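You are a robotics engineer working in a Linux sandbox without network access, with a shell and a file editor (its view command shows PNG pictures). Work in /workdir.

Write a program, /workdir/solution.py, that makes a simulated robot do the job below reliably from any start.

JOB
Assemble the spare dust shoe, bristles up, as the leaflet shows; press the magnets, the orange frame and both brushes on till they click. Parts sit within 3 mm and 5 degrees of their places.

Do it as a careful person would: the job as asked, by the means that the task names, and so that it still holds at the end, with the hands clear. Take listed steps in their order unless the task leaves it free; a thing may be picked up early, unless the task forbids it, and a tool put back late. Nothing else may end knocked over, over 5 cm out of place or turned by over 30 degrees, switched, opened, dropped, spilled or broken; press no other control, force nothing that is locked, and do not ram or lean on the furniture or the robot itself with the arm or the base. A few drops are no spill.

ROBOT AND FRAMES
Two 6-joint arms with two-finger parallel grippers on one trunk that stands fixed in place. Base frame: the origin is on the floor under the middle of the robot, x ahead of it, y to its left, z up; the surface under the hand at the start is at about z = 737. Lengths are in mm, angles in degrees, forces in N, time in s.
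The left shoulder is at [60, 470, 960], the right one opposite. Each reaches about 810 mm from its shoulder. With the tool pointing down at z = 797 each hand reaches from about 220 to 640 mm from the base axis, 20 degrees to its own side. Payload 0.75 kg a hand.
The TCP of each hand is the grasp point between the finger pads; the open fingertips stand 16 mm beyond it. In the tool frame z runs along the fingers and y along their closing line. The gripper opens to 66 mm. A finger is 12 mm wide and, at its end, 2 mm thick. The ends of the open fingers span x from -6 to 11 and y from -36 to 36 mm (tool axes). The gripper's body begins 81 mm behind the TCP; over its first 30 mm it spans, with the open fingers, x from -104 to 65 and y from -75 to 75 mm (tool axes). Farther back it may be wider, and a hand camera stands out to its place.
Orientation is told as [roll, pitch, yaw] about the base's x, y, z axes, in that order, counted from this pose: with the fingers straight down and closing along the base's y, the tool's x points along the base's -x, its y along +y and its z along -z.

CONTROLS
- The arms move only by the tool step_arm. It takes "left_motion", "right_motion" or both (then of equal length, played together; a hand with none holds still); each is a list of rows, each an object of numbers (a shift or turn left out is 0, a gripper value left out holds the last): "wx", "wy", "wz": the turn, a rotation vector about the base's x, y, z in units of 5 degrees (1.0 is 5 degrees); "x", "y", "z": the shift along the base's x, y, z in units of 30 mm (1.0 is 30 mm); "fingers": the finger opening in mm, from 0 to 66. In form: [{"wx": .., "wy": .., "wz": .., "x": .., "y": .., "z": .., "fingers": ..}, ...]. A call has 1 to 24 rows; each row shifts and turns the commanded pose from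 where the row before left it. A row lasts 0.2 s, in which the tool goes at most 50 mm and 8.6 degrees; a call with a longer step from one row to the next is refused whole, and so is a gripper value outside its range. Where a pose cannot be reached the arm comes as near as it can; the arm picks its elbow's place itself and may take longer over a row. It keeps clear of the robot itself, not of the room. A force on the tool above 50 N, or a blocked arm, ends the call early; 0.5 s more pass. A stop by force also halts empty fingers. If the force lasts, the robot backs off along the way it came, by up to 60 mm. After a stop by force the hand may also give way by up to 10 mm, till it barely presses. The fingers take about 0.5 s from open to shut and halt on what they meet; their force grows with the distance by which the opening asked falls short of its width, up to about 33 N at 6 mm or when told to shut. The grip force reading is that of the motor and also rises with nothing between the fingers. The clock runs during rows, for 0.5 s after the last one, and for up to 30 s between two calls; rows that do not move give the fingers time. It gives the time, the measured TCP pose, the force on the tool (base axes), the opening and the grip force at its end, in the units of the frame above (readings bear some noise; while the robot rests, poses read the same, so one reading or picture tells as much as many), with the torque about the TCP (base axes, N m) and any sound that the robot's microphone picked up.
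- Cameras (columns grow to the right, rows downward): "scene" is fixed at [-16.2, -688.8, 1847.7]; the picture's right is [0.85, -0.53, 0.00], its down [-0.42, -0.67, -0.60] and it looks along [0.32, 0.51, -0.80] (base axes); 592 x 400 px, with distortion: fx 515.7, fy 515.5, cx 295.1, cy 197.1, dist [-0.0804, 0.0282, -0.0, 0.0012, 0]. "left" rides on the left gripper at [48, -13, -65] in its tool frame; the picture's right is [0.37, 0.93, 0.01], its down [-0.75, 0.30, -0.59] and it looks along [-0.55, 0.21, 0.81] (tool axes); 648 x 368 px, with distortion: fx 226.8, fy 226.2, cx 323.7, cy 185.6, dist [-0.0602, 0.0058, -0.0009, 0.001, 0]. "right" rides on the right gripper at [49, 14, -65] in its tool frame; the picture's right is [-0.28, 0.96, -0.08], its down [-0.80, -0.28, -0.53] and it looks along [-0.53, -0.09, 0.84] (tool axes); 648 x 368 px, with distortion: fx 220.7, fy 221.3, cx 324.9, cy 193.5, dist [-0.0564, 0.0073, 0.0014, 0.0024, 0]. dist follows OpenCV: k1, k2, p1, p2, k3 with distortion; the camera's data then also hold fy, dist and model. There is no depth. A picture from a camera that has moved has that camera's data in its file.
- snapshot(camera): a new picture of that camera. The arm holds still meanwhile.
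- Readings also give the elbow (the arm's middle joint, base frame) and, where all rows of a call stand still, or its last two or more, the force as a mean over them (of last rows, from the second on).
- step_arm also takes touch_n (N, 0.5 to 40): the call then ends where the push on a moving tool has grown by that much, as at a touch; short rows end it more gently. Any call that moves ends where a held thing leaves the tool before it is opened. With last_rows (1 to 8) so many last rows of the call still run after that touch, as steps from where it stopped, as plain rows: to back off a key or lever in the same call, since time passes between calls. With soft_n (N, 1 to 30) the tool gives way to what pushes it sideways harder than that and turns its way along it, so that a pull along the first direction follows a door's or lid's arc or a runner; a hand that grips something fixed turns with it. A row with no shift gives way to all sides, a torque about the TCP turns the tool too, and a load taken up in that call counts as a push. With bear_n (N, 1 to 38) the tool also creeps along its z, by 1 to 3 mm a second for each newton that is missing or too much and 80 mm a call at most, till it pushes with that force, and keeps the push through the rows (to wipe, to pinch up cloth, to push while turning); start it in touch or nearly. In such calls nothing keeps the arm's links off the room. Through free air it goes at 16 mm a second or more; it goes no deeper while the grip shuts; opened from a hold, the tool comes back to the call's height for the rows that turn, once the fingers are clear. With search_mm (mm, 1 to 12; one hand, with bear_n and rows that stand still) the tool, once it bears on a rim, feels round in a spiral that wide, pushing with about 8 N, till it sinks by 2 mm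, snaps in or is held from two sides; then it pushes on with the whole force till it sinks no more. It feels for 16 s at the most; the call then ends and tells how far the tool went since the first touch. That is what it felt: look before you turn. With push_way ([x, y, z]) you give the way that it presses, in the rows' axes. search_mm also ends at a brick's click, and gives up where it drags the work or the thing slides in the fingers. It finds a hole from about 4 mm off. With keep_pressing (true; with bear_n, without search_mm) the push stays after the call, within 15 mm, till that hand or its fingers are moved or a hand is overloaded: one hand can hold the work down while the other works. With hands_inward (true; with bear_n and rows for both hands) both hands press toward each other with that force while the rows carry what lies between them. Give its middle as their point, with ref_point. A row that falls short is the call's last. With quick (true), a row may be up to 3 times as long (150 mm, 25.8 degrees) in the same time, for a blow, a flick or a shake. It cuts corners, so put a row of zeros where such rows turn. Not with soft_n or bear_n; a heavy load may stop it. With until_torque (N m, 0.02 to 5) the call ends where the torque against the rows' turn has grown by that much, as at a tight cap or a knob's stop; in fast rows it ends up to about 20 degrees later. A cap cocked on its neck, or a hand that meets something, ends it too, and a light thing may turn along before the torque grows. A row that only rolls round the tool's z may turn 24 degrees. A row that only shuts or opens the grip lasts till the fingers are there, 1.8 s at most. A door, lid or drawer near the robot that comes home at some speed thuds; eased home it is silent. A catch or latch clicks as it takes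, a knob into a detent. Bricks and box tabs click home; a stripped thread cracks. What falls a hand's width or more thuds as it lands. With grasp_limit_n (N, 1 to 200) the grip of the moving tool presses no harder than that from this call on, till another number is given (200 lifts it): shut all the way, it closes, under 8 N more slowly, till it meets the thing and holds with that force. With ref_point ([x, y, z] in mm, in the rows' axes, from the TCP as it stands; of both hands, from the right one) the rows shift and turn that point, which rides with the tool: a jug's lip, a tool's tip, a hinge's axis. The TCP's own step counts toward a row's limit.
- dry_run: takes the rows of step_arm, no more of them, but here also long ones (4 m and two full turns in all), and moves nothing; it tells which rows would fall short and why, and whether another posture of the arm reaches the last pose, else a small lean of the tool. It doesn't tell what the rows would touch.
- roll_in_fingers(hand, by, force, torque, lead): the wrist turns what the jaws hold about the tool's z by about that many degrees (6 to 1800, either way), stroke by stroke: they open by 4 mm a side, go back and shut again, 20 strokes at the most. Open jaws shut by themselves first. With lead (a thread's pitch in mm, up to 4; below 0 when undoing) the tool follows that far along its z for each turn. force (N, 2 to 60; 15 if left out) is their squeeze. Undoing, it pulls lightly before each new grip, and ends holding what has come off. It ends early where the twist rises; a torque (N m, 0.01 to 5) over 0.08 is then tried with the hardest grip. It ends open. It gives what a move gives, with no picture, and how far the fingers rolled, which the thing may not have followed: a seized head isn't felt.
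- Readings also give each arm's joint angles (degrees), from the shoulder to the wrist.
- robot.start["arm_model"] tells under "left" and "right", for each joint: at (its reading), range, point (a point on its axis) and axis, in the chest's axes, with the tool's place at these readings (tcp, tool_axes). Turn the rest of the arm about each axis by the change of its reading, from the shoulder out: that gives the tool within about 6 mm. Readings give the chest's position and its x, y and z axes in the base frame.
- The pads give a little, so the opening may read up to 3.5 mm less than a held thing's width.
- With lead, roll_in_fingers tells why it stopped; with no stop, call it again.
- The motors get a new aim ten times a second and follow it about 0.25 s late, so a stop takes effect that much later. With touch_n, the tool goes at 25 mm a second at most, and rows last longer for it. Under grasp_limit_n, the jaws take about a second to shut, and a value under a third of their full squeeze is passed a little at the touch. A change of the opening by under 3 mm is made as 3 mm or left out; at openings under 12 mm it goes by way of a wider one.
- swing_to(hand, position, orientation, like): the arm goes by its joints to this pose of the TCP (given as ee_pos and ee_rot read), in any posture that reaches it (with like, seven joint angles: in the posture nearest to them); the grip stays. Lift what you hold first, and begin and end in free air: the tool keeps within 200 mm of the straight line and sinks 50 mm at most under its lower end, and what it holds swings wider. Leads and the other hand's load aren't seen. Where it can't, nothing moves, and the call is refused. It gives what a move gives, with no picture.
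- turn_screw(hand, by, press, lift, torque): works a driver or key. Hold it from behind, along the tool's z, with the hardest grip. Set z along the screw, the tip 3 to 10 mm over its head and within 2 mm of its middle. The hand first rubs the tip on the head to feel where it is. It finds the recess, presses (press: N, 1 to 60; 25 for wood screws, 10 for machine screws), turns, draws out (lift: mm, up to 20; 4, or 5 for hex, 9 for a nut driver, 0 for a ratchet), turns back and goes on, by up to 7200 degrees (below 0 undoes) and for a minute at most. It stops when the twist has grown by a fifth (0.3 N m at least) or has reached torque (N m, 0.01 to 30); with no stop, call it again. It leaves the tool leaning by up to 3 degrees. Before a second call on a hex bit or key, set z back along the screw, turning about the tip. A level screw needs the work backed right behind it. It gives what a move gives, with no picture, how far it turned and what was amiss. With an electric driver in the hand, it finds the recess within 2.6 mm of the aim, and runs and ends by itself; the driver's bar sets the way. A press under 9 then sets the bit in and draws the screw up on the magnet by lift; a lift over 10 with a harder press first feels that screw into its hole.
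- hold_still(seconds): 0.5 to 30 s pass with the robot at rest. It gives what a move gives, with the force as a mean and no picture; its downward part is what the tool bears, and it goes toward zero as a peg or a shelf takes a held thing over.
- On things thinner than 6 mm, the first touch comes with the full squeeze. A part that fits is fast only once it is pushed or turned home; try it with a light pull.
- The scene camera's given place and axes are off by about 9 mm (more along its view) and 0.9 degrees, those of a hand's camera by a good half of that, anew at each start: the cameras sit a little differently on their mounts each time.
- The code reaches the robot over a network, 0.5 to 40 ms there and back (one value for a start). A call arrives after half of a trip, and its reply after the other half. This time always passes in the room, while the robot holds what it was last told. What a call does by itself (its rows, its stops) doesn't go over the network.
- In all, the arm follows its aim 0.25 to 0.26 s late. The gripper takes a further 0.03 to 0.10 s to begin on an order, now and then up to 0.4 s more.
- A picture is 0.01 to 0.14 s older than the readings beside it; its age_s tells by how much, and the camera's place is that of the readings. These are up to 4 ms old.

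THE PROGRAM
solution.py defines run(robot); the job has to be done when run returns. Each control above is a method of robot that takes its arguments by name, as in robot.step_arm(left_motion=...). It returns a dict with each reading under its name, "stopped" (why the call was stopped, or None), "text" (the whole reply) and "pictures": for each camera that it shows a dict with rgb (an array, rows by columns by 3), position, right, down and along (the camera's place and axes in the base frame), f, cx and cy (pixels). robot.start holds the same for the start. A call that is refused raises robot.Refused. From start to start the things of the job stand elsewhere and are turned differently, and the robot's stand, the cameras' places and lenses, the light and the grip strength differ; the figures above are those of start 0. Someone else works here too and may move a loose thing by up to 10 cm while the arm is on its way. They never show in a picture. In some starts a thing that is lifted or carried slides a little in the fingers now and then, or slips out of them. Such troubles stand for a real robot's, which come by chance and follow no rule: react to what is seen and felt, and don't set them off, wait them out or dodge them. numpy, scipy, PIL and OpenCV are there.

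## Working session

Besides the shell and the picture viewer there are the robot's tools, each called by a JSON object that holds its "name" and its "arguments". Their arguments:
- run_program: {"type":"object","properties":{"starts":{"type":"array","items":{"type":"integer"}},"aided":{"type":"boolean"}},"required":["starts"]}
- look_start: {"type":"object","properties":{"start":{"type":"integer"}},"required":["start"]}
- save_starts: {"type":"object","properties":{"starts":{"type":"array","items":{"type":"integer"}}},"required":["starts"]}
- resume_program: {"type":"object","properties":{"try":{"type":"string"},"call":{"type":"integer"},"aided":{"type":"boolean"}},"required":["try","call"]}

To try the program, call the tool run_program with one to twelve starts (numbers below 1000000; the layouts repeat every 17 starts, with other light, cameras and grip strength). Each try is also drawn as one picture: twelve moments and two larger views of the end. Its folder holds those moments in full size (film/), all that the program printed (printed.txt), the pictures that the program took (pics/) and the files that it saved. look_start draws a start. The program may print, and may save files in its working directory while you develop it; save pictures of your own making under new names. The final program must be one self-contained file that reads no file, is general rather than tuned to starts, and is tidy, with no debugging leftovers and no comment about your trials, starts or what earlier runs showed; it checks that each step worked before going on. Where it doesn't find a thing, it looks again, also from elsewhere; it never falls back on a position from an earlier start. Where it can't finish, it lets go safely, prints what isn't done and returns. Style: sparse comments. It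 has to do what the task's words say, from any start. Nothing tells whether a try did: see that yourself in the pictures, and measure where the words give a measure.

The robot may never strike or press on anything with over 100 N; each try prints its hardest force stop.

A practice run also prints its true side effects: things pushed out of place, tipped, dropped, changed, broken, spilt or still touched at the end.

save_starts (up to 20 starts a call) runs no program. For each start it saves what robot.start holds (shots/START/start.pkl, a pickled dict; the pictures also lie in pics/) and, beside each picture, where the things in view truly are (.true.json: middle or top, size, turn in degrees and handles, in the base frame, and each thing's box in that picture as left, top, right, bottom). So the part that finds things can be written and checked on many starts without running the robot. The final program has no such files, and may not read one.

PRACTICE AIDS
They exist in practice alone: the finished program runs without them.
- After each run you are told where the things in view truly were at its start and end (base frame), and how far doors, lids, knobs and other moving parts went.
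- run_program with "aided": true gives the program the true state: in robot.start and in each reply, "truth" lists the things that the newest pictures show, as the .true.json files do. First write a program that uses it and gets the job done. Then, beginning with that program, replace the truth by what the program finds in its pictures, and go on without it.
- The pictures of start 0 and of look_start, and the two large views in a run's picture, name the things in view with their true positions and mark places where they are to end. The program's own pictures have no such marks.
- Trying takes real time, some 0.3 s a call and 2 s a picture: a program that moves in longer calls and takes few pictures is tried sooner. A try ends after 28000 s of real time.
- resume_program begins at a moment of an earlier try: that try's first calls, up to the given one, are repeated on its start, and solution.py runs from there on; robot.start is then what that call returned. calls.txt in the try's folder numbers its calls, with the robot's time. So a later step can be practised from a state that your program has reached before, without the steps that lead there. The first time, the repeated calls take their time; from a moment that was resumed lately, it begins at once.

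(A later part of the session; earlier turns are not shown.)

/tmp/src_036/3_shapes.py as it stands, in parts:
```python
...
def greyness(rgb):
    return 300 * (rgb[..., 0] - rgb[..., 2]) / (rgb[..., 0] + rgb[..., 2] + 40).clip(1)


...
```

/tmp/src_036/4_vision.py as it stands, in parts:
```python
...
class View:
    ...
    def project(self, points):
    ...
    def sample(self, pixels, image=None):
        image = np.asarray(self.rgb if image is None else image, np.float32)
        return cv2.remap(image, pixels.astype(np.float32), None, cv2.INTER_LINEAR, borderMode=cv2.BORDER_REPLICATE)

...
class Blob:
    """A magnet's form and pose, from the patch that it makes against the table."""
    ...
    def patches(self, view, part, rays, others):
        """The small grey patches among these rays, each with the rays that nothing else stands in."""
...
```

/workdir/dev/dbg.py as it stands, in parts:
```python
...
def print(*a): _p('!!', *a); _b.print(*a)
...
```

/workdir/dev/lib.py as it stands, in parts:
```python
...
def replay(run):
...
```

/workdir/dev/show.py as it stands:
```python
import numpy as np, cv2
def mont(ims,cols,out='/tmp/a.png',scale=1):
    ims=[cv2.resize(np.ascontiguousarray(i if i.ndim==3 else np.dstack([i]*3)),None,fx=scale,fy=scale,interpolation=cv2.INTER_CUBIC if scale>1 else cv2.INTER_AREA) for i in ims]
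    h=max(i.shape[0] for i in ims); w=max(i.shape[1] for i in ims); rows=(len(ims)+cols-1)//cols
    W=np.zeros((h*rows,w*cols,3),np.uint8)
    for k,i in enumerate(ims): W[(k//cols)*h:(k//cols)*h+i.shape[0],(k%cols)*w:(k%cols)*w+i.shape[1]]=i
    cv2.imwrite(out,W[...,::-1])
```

{"name": "run_program", "arguments": {"starts": [76,77,78,79,80,81,82,84], "aided": true}}

```text
start 76: the program ran to its end; ended at 1041 s after 609 calls; force stops 0; side effects: none; picture: runs/039_start76/film.png
truly, at the start (base frame, mm): dust shoe body middle [479.0, -9.0, 752.0], turned -87.0 degrees; spindle collar middle [316.0, 250.0, 755.0], turned -132.0 degrees; hose grille middle [363.0, -242.0, 754.0], turned -166.0 degrees; magnet plug middle [389.0, -189.0, 750.0], turned 64.0 degrees; magnet plug middle [447.0, -139.0, 750.0], turned 176.0 degrees; brush frame middle [357.0, 78.0, 752.0], turned 90.0 degrees; wide brush middle [394.0, 307.0, 766.0], turned 89.0 degrees; narrow brush middle [462.0, -226.0, 766.0], turned 118.0 degrees; crank handle middle [444.0, 429.0, 754.0], turned -47.0 degrees; jog wheel middle [328.0, 451.0, 755.0], turned -105.0 degrees; selector knob middle [559.0, 378.0, 755.0], turned -127.0 degrees; leaflet middle [687.0, -30.0, 876.0], turned -83.0 degrees; selector knob middle [558.0, 426.0, 755.0], turned -92.0 degrees
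truly, at the end (base frame, mm): dust shoe body middle [456.0, 241.0, 752.0], turned -81.0 degrees; spindle collar middle [450.0, 279.0, 759.0], turned 73.0 degrees; hose grille middle [464.0, 194.0, 764.0], turned 146.0 degrees; magnet plug middle [485.0, 239.0, 761.0], turned -84.0 degrees; magnet plug middle [430.0, 230.0, 761.0], turned 45.0 degrees; brush frame middle [456.0, 241.0, 768.0], turned -80.0 degrees; wide brush middle [449.0, 282.0, 792.0], turned -80.0 degrees; narrow brush middle [464.0, 193.0, 792.0], turned -80.0 degrees; jog wheel middle [328.0, 451.0, 755.0], turned -105.0 degrees; front shell middle [429.0, 530.0, 750.0], turned -90.0 degrees; crank handle middle [444.0, 429.0, 754.0], turned -47.0 degrees; controller case middle [440.0, 663.0, 754.0], turned -105.0 degrees; selector knob middle [558.0, 426.0, 755.0], turned -92.0 degrees; selector knob middle [559.0, 378.0, 755.0], turned -127.0 degrees; circuit board middle [444.0, 745.0, 762.0], turned -88.0 degrees
Trying again: the left hand lost its hold.
Trying again: the left hand lost its hold.
The dust shoe is assembled.

start 77: the program ran to its end; ended at 1147 s after 659 calls; force stops 0; side effects: none; picture: runs/039_start77/film.png
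truly, at the start (base frame, mm): dust shoe body middle [475.0, 80.0, 757.0], turned 74.0 degrees; spindle collar middle [322.0, 297.0, 760.0], turned 85.0 degrees; hose grille middle [340.0, -166.0, 760.0], turned 20.0 degrees; magnet plug middle [440.0, -190.0, 755.0], turned -59.0 degrees; magnet plug middle [391.0, -172.0, 755.0], turned 130.0 degrees; brush frame middle [341.0, 132.0, 758.0], turned 76.0 degrees; wide brush middle [459.0, 297.0, 771.0], turned -73.0 degrees; narrow brush middle [399.0, -105.0, 771.0], turned -88.0 degrees; selector knob middle [495.0, 459.0, 761.0], turned -48.0 degrees; leaflet middle [710.0, 29.0, 882.0], turned -91.0 degrees; crank handle middle [465.0, 489.0, 760.0], turned -74.0 degrees; jog wheel middle [353.0, 516.0, 761.0], turned -108.0 degrees
truly, at the end (base frame, mm): dust shoe body middle [449.0, 280.0, 757.0], turned 110.0 degrees; spindle collar middle [462.0, 244.0, 764.0], turned -76.0 degrees; hose grille middle [433.0, 323.0, 769.0], turned 20.0 degrees; magnet plug middle [421.0, 276.0, 766.0], turned -142.0 degrees; brush frame middle [449.0, 280.0, 773.0], turned 110.0 degrees; wide brush middle [463.0, 241.0, 796.0], turned 110.0 degrees; narrow brush middle [432.0, 324.0, 796.0], turned 110.0 degrees; jog wheel middle [353.0, 516.0, 761.0], turned -108.0 degrees; crank handle middle [465.0, 489.0, 760.0], turned -74.0 degrees; selector knob middle [495.0, 459.0, 761.0], turned -48.0 degrees; front shell middle [465.0, 625.0, 756.0], turned -93.0 degrees; selector knob middle [555.0, 556.0, 761.0], turned -104.0 degrees; controller case middle [450.0, 727.0, 760.0], turned -86.0 degrees
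Trying again: the left hand lost its hold.
Trying again: the left hand lost its hold.
The dust shoe is assembled.

start 78: the program ran to its end; ended at 1118 s after 619 calls; force stops 0; side effects: none; picture: runs/039_start78/film.png
truly, at the start (base frame, mm): dust shoe body middle [359.0, 104.0, 743.0], turned -107.0 degrees; spindle collar middle [236.0, 240.0, 746.0], turned -77.0 degrees; hose grille middle [259.0, -147.0, 745.0], turned -49.0 degrees; magnet plug middle [390.0, -95.0, 741.0], turned -43.0 degrees; magnet plug middle [341.0, -227.0, 741.0], turned -32.0 degrees; brush frame middle [241.0, -8.0, 743.0], turned 106.0 degrees; wide brush middle [422.0, -155.0, 756.0], turned -81.0 degrees; narrow brush middle [351.0, 263.0, 756.0], turned 103.0 degrees; leaflet middle [584.0, 57.0, 868.0], turned -84.0 degrees; selector knob middle [416.0, 402.0, 747.0], turned -62.0 degrees
truly, at the end (base frame, mm): dust shoe body middle [360.0, 101.0, 743.0], turned -107.0 degrees; spindle collar middle [236.0, 240.0, 746.0], turned -77.0 degrees; hose grille middle [294.0, 188.0, 745.0], turned -52.0 degrees; magnet plug middle [390.0, -95.0, 741.0], turned -43.0 degrees; magnet plug middle [383.0, 88.0, 752.0], turned 33.0 degrees; brush frame middle [546.0, 374.0, 743.0], turned -45.0 degrees; wide brush middle [422.0, -155.0, 756.0], turned -81.0 degrees; narrow brush middle [351.0, 263.0, 756.0], turned 103.0 degrees; crank handle middle [321.0, 451.0, 746.0], turned -81.0 degrees; selector knob middle [330.0, 502.0, 747.0], turned -113.0 degrees; jog wheel middle [257.0, 428.0, 746.0], turned -118.0 degrees; front shell middle [292.0, 560.0, 742.0], turned -65.0 degrees; selector knob middle [416.0, 402.0, 747.0], turned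 -62.0 degrees; controller case middle [227.0, 648.0, 745.0], turned -71.0 degrees; leaflet middle [507.0, 695.0, 868.0], turned -83.0 degrees; circuit board middle [263.0, 766.0, 753.0], turned -83.0 degrees
Trying again: the right hand lost its hold.
Trying again: the first magnet is not where it was.
Trying again: the second magnet is not where it was.
Trying again: the second magnet is not where it was.
Trying again: the second magnet is not where it was.
Trying again: the second magnet is not where it was.
Trying again: the second magnet is not where it was.
Trying again: the second magnet is not where it was.
Trying again: the second magnet is not where it was.
Trying again: the second magnet is not where it was.
Trying again: the second magnet is not where it was.
Trying again: the second magnet is not where it was.
Stopped: the second magnet is not where it was. Not fitted: second magnet, collar, grille, frame, wide brush, narrow brush.

start 79: the program ran to its end; ended at 1793 s after 1030 calls; force stops 0; side effects: none; picture: runs/039_start79/film.png
truly, at the start (base frame, mm): dust shoe body middle [551.0, 54.0, 740.0], turned -96.0 degrees; spindle collar middle [373.0, 322.0, 743.0], turned 55.0 degrees; hose grille middle [377.0, -188.0, 742.0], turned 95.0 degrees; magnet plug middle [423.0, -51.0, 738.0], turned 163.0 degrees; magnet plug middle [442.0, -115.0, 738.0], turned -118.0 degrees; brush frame middle [398.0, 71.0, 740.0], turned -101.0 degrees; wide brush middle [529.0, 317.0, 754.0], turned 59.0 degrees; narrow brush middle [568.0, -120.0, 754.0], turned 85.0 degrees; crank handle middle [485.0, 468.0, 742.0], turned -101.0 degrees; jog wheel middle [421.0, 528.0, 743.0], turned -55.0 degrees; selector knob middle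 [574.0, 466.0, 743.0], turned -75.0 degrees; leaflet middle [762.0, 158.0, 865.0], turned -90.0 degrees
truly, at the end (base frame, mm): dust shoe body middle [475.0, 266.0, 740.0], turned -147.0 degrees; spindle collar middle [507.0, 288.0, 747.0], turned 88.0 degrees; hose grille middle [472.0, 191.0, 750.0], turned -115.0 degrees; magnet plug middle [485.0, 240.0, 749.0], turned -168.0 degrees; magnet plug middle [455.0, 286.0, 749.0], turned 6.0 degrees; brush frame middle [398.0, 71.0, 740.0], turned -101.0 degrees; wide brush middle [432.0, 404.0, 754.0], turned -121.0 degrees; narrow brush middle [568.0, -120.0, 754.0], turned 85.0 degrees; jog wheel middle [421.0, 528.0, 743.0], turned -55.0 degrees; selector knob middle [574.0, 466.0, 743.0], turned -75.0 degrees; front shell middle [548.0, 601.0, 738.0], turned -78.0 degrees; selector knob middle [598.0, 513.0, 743.0], turned -83.0 degrees; controller case middle [465.0, 729.0, 742.0], turned -103.0 degrees
Trying again: the right hand lost its hold.
Trying again: the left hand lost its hold.
Trying again: the grille is not to be found.
Trying again: the fingers missed the grille.
Trying again: the grille is not to be found.
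Trying again: the fingers missed the grille.
Trying again: the grille is not to be found.
Trying again: the fingers missed the grille.
Trying again: the grille is not to be found.
Trying again: the fingers missed the grille.
Trying again: the grille is not to be found.
Stopped: the grille is not to be found. Not fitted: grille, frame, wide brush, narrow brush.

start 80: the program ran to its end; ended at 1215 s after 724 calls; force stops 0; side effects: none; picture: runs/039_start80/film.png
truly, at the start (base frame, mm): dust shoe body middle [425.0, 59.0, 754.0], turned -85.0 degrees; spindle collar middle [433.0, 383.0, 757.0], turned 68.0 degrees; hose grille middle [290.0, -46.0, 756.0], turned 4.0 degrees; magnet plug middle [331.0, -162.0, 752.0], turned 116.0 degrees; magnet plug middle [473.0, 202.0, 752.0], turned -138.0 degrees; brush frame middle [300.0, 94.0, 754.0], turned -90.0 degrees; wide brush middle [362.0, 289.0, 768.0], turned 40.0 degrees; narrow brush middle [396.0, -121.0, 768.0], turned -60.0 degrees; leaflet middle [644.0, 98.0, 878.0], turned -94.0 degrees; jog wheel middle [341.0, 484.0, 757.0], turned -72.0 degrees; selector knob middle [500.0, 479.0, 757.0], turned -111.0 degrees
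truly, at the end (base frame, mm): dust shoe body middle [421.0, 384.0, 754.0], turned 5.0 degrees; spindle collar middle [383.0, 381.0, 761.0], turned 114.0 degrees; hose grille middle [469.0, 389.0, 766.0], turned 99.0 degrees; magnet plug middle [430.0, 358.0, 763.0], turned -97.0 degrees; magnet plug middle [425.0, 413.0, 763.0], turned -37.0 degrees; brush frame middle [421.0, 384.0, 770.0], turned 5.0 degrees; wide brush middle [379.0, 380.0, 794.0], turned 5.0 degrees; narrow brush middle [470.0, 389.0, 794.0], turned 5.0 degrees; jog wheel middle [341.0, 484.0, 757.0], turned -72.0 degrees; selector knob middle [500.0, 479.0, 757.0], turned -111.0 degrees; front shell middle [419.0, 634.0, 752.0], turned -99.0 degrees; crank handle middle [506.0, 546.0, 756.0], turned -39.0 degrees; selector knob middle [548.0, 515.0, 757.0], turned -48.0 degrees; controller case middle [416.0, 728.0, 756.0], turned -96.0 degrees
Trying again: the left hand lost its hold.
Trying again: the left hand lost its hold.
Trying again: the left hand lost its hold.
The dust shoe is assembled.

start 81: the program ran to its end; ended at 1363 s after 787 calls; force stops 0; side effects: none; picture: runs/039_start81/film.png
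truly, at the start (base frame, mm): dust shoe body middle [539.0, 24.0, 756.0], turned -94.0 degrees; spindle collar middle [364.0, 215.0, 759.0], turned -12.0 degrees; hose grille middle [522.0, -249.0, 759.0], turned 70.0 degrees; magnet plug middle [584.0, -116.0, 754.0], turned 118.0 degrees; magnet plug middle [441.0, -88.0, 754.0], turned 14.0 degrees; brush frame middle [362.0, 73.0, 757.0], turned -3.0 degrees; wide brush middle [507.0, 206.0, 770.0], turned -90.0 degrees; narrow brush middle [471.0, -168.0, 770.0], turned 7.0 degrees; jog wheel middle [348.0, 416.0, 759.0], turned -112.0 degrees; leaflet middle [724.0, -25.0, 881.0], turned -91.0 degrees; selector knob middle [528.0, 437.0, 759.0], turned -110.0 degrees; crank handle middle [459.0, 483.0, 758.0], turned -96.0 degrees
truly, at the end (base frame, mm): dust shoe body middle [480.0, 319.0, 756.0], turned -132.0 degrees; spindle collar middle [506.0, 348.0, 763.0], turned -56.0 degrees; hose grille middle [447.0, 284.0, 768.0], turned 48.0 degrees; magnet plug middle [496.0, 296.0, 766.0], turned 75.0 degrees; magnet plug middle [455.0, 333.0, 766.0], turned -178.0 degrees; brush frame middle [480.0, 319.0, 772.0], turned -132.0 degrees; wide brush middle [508.0, 350.0, 796.0], turned -132.0 degrees; narrow brush middle [447.0, 283.0, 796.0], turned -132.0 degrees; jog wheel middle [348.0, 416.0, 759.0], turned -112.0 degrees; crank handle middle [459.0, 483.0, 758.0], turned -96.0 degrees; front shell middle [456.0, 556.0, 754.0], turned -92.0 degrees; selector knob middle [528.0, 437.0, 759.0], turned -110.0 degrees; controller case middle [470.0, 660.0, 758.0], turned -89.0 degrees; selector knob middle [595.0, 411.0, 759.0], turned -43.0 degrees; circuit board middle [462.0, 766.0, 765.0], turned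 -83.0 degrees
Trying again: the left hand lost its hold.
Trying again: the body is not to be found.
Trying again: the body slipped out.
Trying again: the first magnet is not where it was.
Trying again: the right hand lost its hold.
Trying again: the left hand lost its hold.
The dust shoe is assembled.

start 82: the program ran to its end; ended at 1610 s after 908 calls; force stops 0; side effects: none; picture: runs/039_start82/film.png
truly, at the start (base frame, mm): dust shoe body middle [464.0, 112.0, 752.0], turned -116.0 degrees; spindle collar middle [291.0, 287.0, 755.0], turned -50.0 degrees; hose grille middle [388.0, -52.0, 754.0], turned 28.0 degrees; magnet plug middle [533.0, -12.0, 750.0], turned 112.0 degrees; magnet plug middle [272.0, -72.0, 750.0], turned 66.0 degrees; brush frame middle [330.0, 100.0, 752.0], turned -88.0 degrees; wide brush middle [404.0, 401.0, 766.0], turned 69.0 degrees; narrow brush middle [493.0, -157.0, 766.0], turned -142.0 degrees; crank handle middle [425.0, 491.0, 755.0], turned -57.0 degrees; jog wheel middle [327.0, 534.0, 756.0], turned -123.0 degrees; selector knob middle [527.0, 462.0, 756.0], turned -139.0 degrees; leaflet middle [669.0, 128.0, 877.0], turned -88.0 degrees
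truly, at the end (base frame, mm): dust shoe body middle [435.0, 233.0, 752.0], turned 123.0 degrees; spindle collar middle [456.0, 200.0, 759.0], turned 8.0 degrees; hose grille middle [409.0, 274.0, 764.0], turned -147.0 degrees; magnet plug middle [408.0, 223.0, 761.0], turned 164.0 degrees; magnet plug middle [455.0, 253.0, 761.0], turned -10.0 degrees; brush frame middle [435.0, 233.0, 768.0], turned 123.0 degrees; wide brush middle [458.0, 197.0, 792.0], turned 123.0 degrees; narrow brush middle [409.0, 274.0, 792.0], turned 123.0 degrees; jog wheel middle [327.0, 534.0, 756.0], turned -123.0 degrees; crank handle middle [425.0, 491.0, 755.0], turned -57.0 degrees; front shell middle [388.0, 651.0, 751.0], turned -97.0 degrees; selector knob middle [527.0, 462.0, 756.0], turned -139.0 degrees; selector knob middle [520.0, 637.0, 756.0], turned -38.0 degrees
Trying again: the right hand lost its hold.
Trying again: the left hand lost its hold.
Trying again: the body is not to be found.
Trying again: the body is not to be found.
Trying again: the body is not to be found.
The dust shoe is assembled.

start 84: the program ran to its end; ended at 1182 s after 690 calls; force stops 0; side effects: none; picture: runs/039_start84/film.png
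truly, at the start (base frame, mm): dust shoe body middle [513.0, 18.0, 744.0], turned -100.0 degrees; spindle collar middle [391.0, 303.0, 747.0], turned 5.0 degrees; hose grille middle [400.0, -208.0, 747.0], turned 116.0 degrees; magnet plug middle [460.0, -216.0, 742.0], turned 87.0 degrees; magnet plug middle [600.0, -150.0, 742.0], turned 129.0 degrees; brush frame middle [364.0, -77.0, 745.0], turned -107.0 degrees; wide brush middle [498.0, -143.0, 758.0], turned -114.0 degrees; narrow brush middle [441.0, 180.0, 758.0], turned 57.0 degrees; leaflet middle [681.0, 99.0, 870.0], turned -88.0 degrees; jog wheel middle [333.0, 445.0, 747.0], turned -73.0 degrees
truly, at the end (base frame, mm): dust shoe body middle [408.0, 156.0, 744.0], turned 70.0 degrees; spindle collar middle [395.0, 122.0, 751.0], turned -153.0 degrees; hose grille middle [423.0, 198.0, 756.0], turned -21.0 degrees; magnet plug middle [434.0, 153.0, 753.0], turned 56.0 degrees; magnet plug middle [385.0, 171.0, 753.0], turned -173.0 degrees; brush frame middle [408.0, 156.0, 760.0], turned 70.0 degrees; wide brush middle [394.0, 119.0, 782.0], turned 70.0 degrees; narrow brush middle [423.0, 199.0, 782.0], turned 70.0 degrees; selector knob middle [503.0, 474.0, 748.0], turned -64.0 degrees; selector knob middle [576.0, 494.0, 748.0], turned -93.0 degrees
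Trying again: the narrow brush has moved.
Trying again: the left hand lost its hold.
Trying again: the left hand lost its hold.
The dust shoe is assembled.
```

```bash
cd /workdir && for s in 78 79 81 82; do dev/brief.sh 039_start$s | grep -E "==|again|recover" | sed 's/!! Trying again://; s/search/s/g; s/!! TEST DROP ([^)]*)/DROP/' | cut -c1-260 | head -7; done; grep -E "track #.* magnet" runs/039_start78/out.txt | head -20
```

```text
== /workdir/runs/039_start78
[first magnet 85 level 735.3 scale 0.926] first:R[341,-229]/0 put DROP <the held thing left the tool>  the right hand lost its hold. 
[recover 98] first:R[318,-139]/9 (t#34)  the first magnet is not where it was. 
[recover 133] no(#42first) grille:R[259,-148]/12 put grille:L[366,-27]/12 put frame:L[241,-9]/24 put first:R[265,-105]/27 put first:L[300,-135]/44 put first:L[351,-18]/0 ins..... <snap>@8 
[second magnet 316] second:R[391,-99]/9 (t#68)  the second magnet is not where it was. 
[recover 324] no(#75second) no(#76second) second:R[392,-97]/9 (t#78)  the second magnet is not where it was. 
[recover 360] no(#85second) no(#86second) second:R[392,-97]/0 (t#88)  the second magnet is not where it was. 
== /workdir/runs/039_start79
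[first magnet 77 level 729.8 scale 0.977] wide:L[524,324]/0 put body:L[546,59]/12 put first:R[420,-48]/0 put DROP <the held thing left the tool>  the right hand lost its hold. 
[recover 133] wide:L[428,397]/0 put first:R[420,-49]/0 put first:L[423,-69]/44 put first:L[477,126]/0 ins.. <snap>@8 
[grille 386] grille:R[375,-185]/0 put grille:L[387,-51]/12 put grille:L[492,144]/0 ins DROP <the held thing left the tool>  the left hand lost its hold. 
[recover 438] no(#92grille) no(#93grille) no(#94grille) no(#101grille) no(#102grille) no(#103grille) s s s s s s s s  the grille is not to be found. 
[recover 532] no(#118grille) grille:L[430,244]/0 (t#119) (t#120)  the fingers missed the grille. 
[recover 570] no(#127grille) no(#128grille) no(#135grille) no(#136grille) no(#137grille) s s s s s s s s  the grille is not to be found. 
== /workdir/runs/039_start81
[first magnet 81 level 746.4 scale 0.982] body:L[533,25]/12 put <stopped in row 8 (left hand): the held thing left the tool;>  the left hand lost its hold. 
[recover 97] no(#31wide) no(#32body) no(#41body) s s s s s s s s  the body is not to be found. 
[recover 183] no(#56body) body:L[531,149]/0  the body slipped out. 
[recover 255] body:L[531,149]/0 put first:R[579,-116]/27 (t#84)  the first magnet is not where it was. 
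[recover 316] no(#93first) first:R[525,-73]/18 put DROP <the held thing left the tool>  the right hand lost its hold. 
[recover 365] first:L[342,-26]/0 ins. <snap>@8 
== /workdir/runs/039_start82
[first magnet 81 level 742.2 scale 0.989] wide:L[403,404]/0 put wide:L[423,342]/0 put body:L[463,112]/0 put first:R[532,-12]/34 put DROP <the held thing left the tool>  the right hand lost its hold. 
[recover 157] first:L[359,-106]/34 put first:L[345,210]/0 ins..@8 press <snap> h1.7 
[frame 401] frame:L[329,100]/0 ins DROP <the held thing left the tool>  the left hand lost its hold. 
[recover 420] no(#88body) no(#96body) s s s s s s s s  the body is not to be found. 
[recover 504] no(#111body) no(#118body) s s s s s s s s  the body is not to be found. 
[recover 583] no(#133body) no(#140body) s s s s s s s s  the body is not to be found. 
   track #23 first magnet Lying [-0.92  0.18 -6.  ] share 0.92 n 0 
   track #24 first magnet Lying [-0.37  0.43  6.  ] share 0.93 n 0 
   track #33 first magnet Lying [ 0.71 -0.48  6.  ] share 0.89 n 0 
   track #34 first magnet Lying LOST share 0.00 n 0 
   track #54 first magnet Lying [  0.36  -0.77 -12.  ] share 0.88 n 0 
   track #55 first magnet Lying [0.41 0.41 9.  ] share 0.88 n 0 
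   track #57 first magnet Lying [ 2.93 -0.87 -3.  ] share 0.89 n 0 
   track #58 first magnet Lying [-0.64  0.04  6.  ] share 0.84 n 0 
   track #60 first magnet Magne [0.58 2.72 0.  ] share 0.90 n 0 
   track #61 first magnet Magne [0.2  0.21 0.  ] share 0.91 n 0 
   track #68 second magnet Lying LOST share 0.56 n 0 
   track #78 second magnet Lying LOST share 0.57 n 0 
   track #88 second magnet Lying LOST share 0.58 n 0 
   track #98 second magnet Lying LOST share 0.61 n 0 
   track #106 second magnet Lying LOST share 0.58 n 0 
   track #114 second magnet Lying LOST share 0.56 n 0 
   track #124 second magnet Lying LOST share 0.58 n 0 
   track #134 second magnet Lying LOST share 0.57 n 0 
   track #143 second magnet Lying LOST share 0.58 n 0 
   track #151 second magnet Lying LOST share 0.53 n 0 
```

```bash
cd /workdir/dev && cat > blob.py <<'E'
# blob.py run/idx:name ...
from lib import *
ims=[]; R={}
for a in sys.argv[1:]:
    run,a=a.split('/'); i,n=a.split(':')
    if run not in R: R={run:replay(run)}
    v=R[run][int(i)]; p=[p for k,p in v.parts.items() if k.startswith(n)][0]; others=[q for q in v.parts.values() if q is not p]
    b=Blob(v,p,others,6); sight=p.place-v.eye; axes,steps=np.linalg.svd([sight])[2][1:],np.arange(-20,20,.5)
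    rays=sight+np.stack(np.meshgrid(steps,steps),-1)@axes; rgb=v.sample(v.project(v.eye+rays))
    warm=greyness(cv2.GaussianBlur(rgb,(0,0),.9)); m=np.zeros(rgb.shape,np.uint8)
    for patch,free in b.patches(v,p,rays,others): m[...,2]=free*120; m[patch]=255
    w=warm-np.percentile(warm,40); print(a,round(b.share,2),type(b.shape).__name__,np.percentile(w[m[...,0]>0],[10,30,50,80,95]) if m[...,0].any() else '')
    ims.append(cv2.resize(np.hstack([rgb.clip(0,255).astype(np.uint8),np.dstack([(w*2).clip(0,255).astype(np.uint8)]*3),m]),None,fx=3,fy=3,interpolation=0))
mont(ims,2)
E
python3 blob.py 039_start78/68:second 039_start78/88:second 039_start78/23:first 036_start61/23:first
```

```text
68:second 0.56 LyingMagnet [ 52.79  71.32  88.7  121.95 133.02]
88:second 0.58 LyingMagnet [ 59.16  78.8  101.25 134.15 145.6 ]
23:first 0.92 LyingMagnet [52.08 65.85 70.98 83.47 87.78]
23:first 0.63 LyingMagnet [ 56.84  75.27  94.43 118.86 127.09]
```

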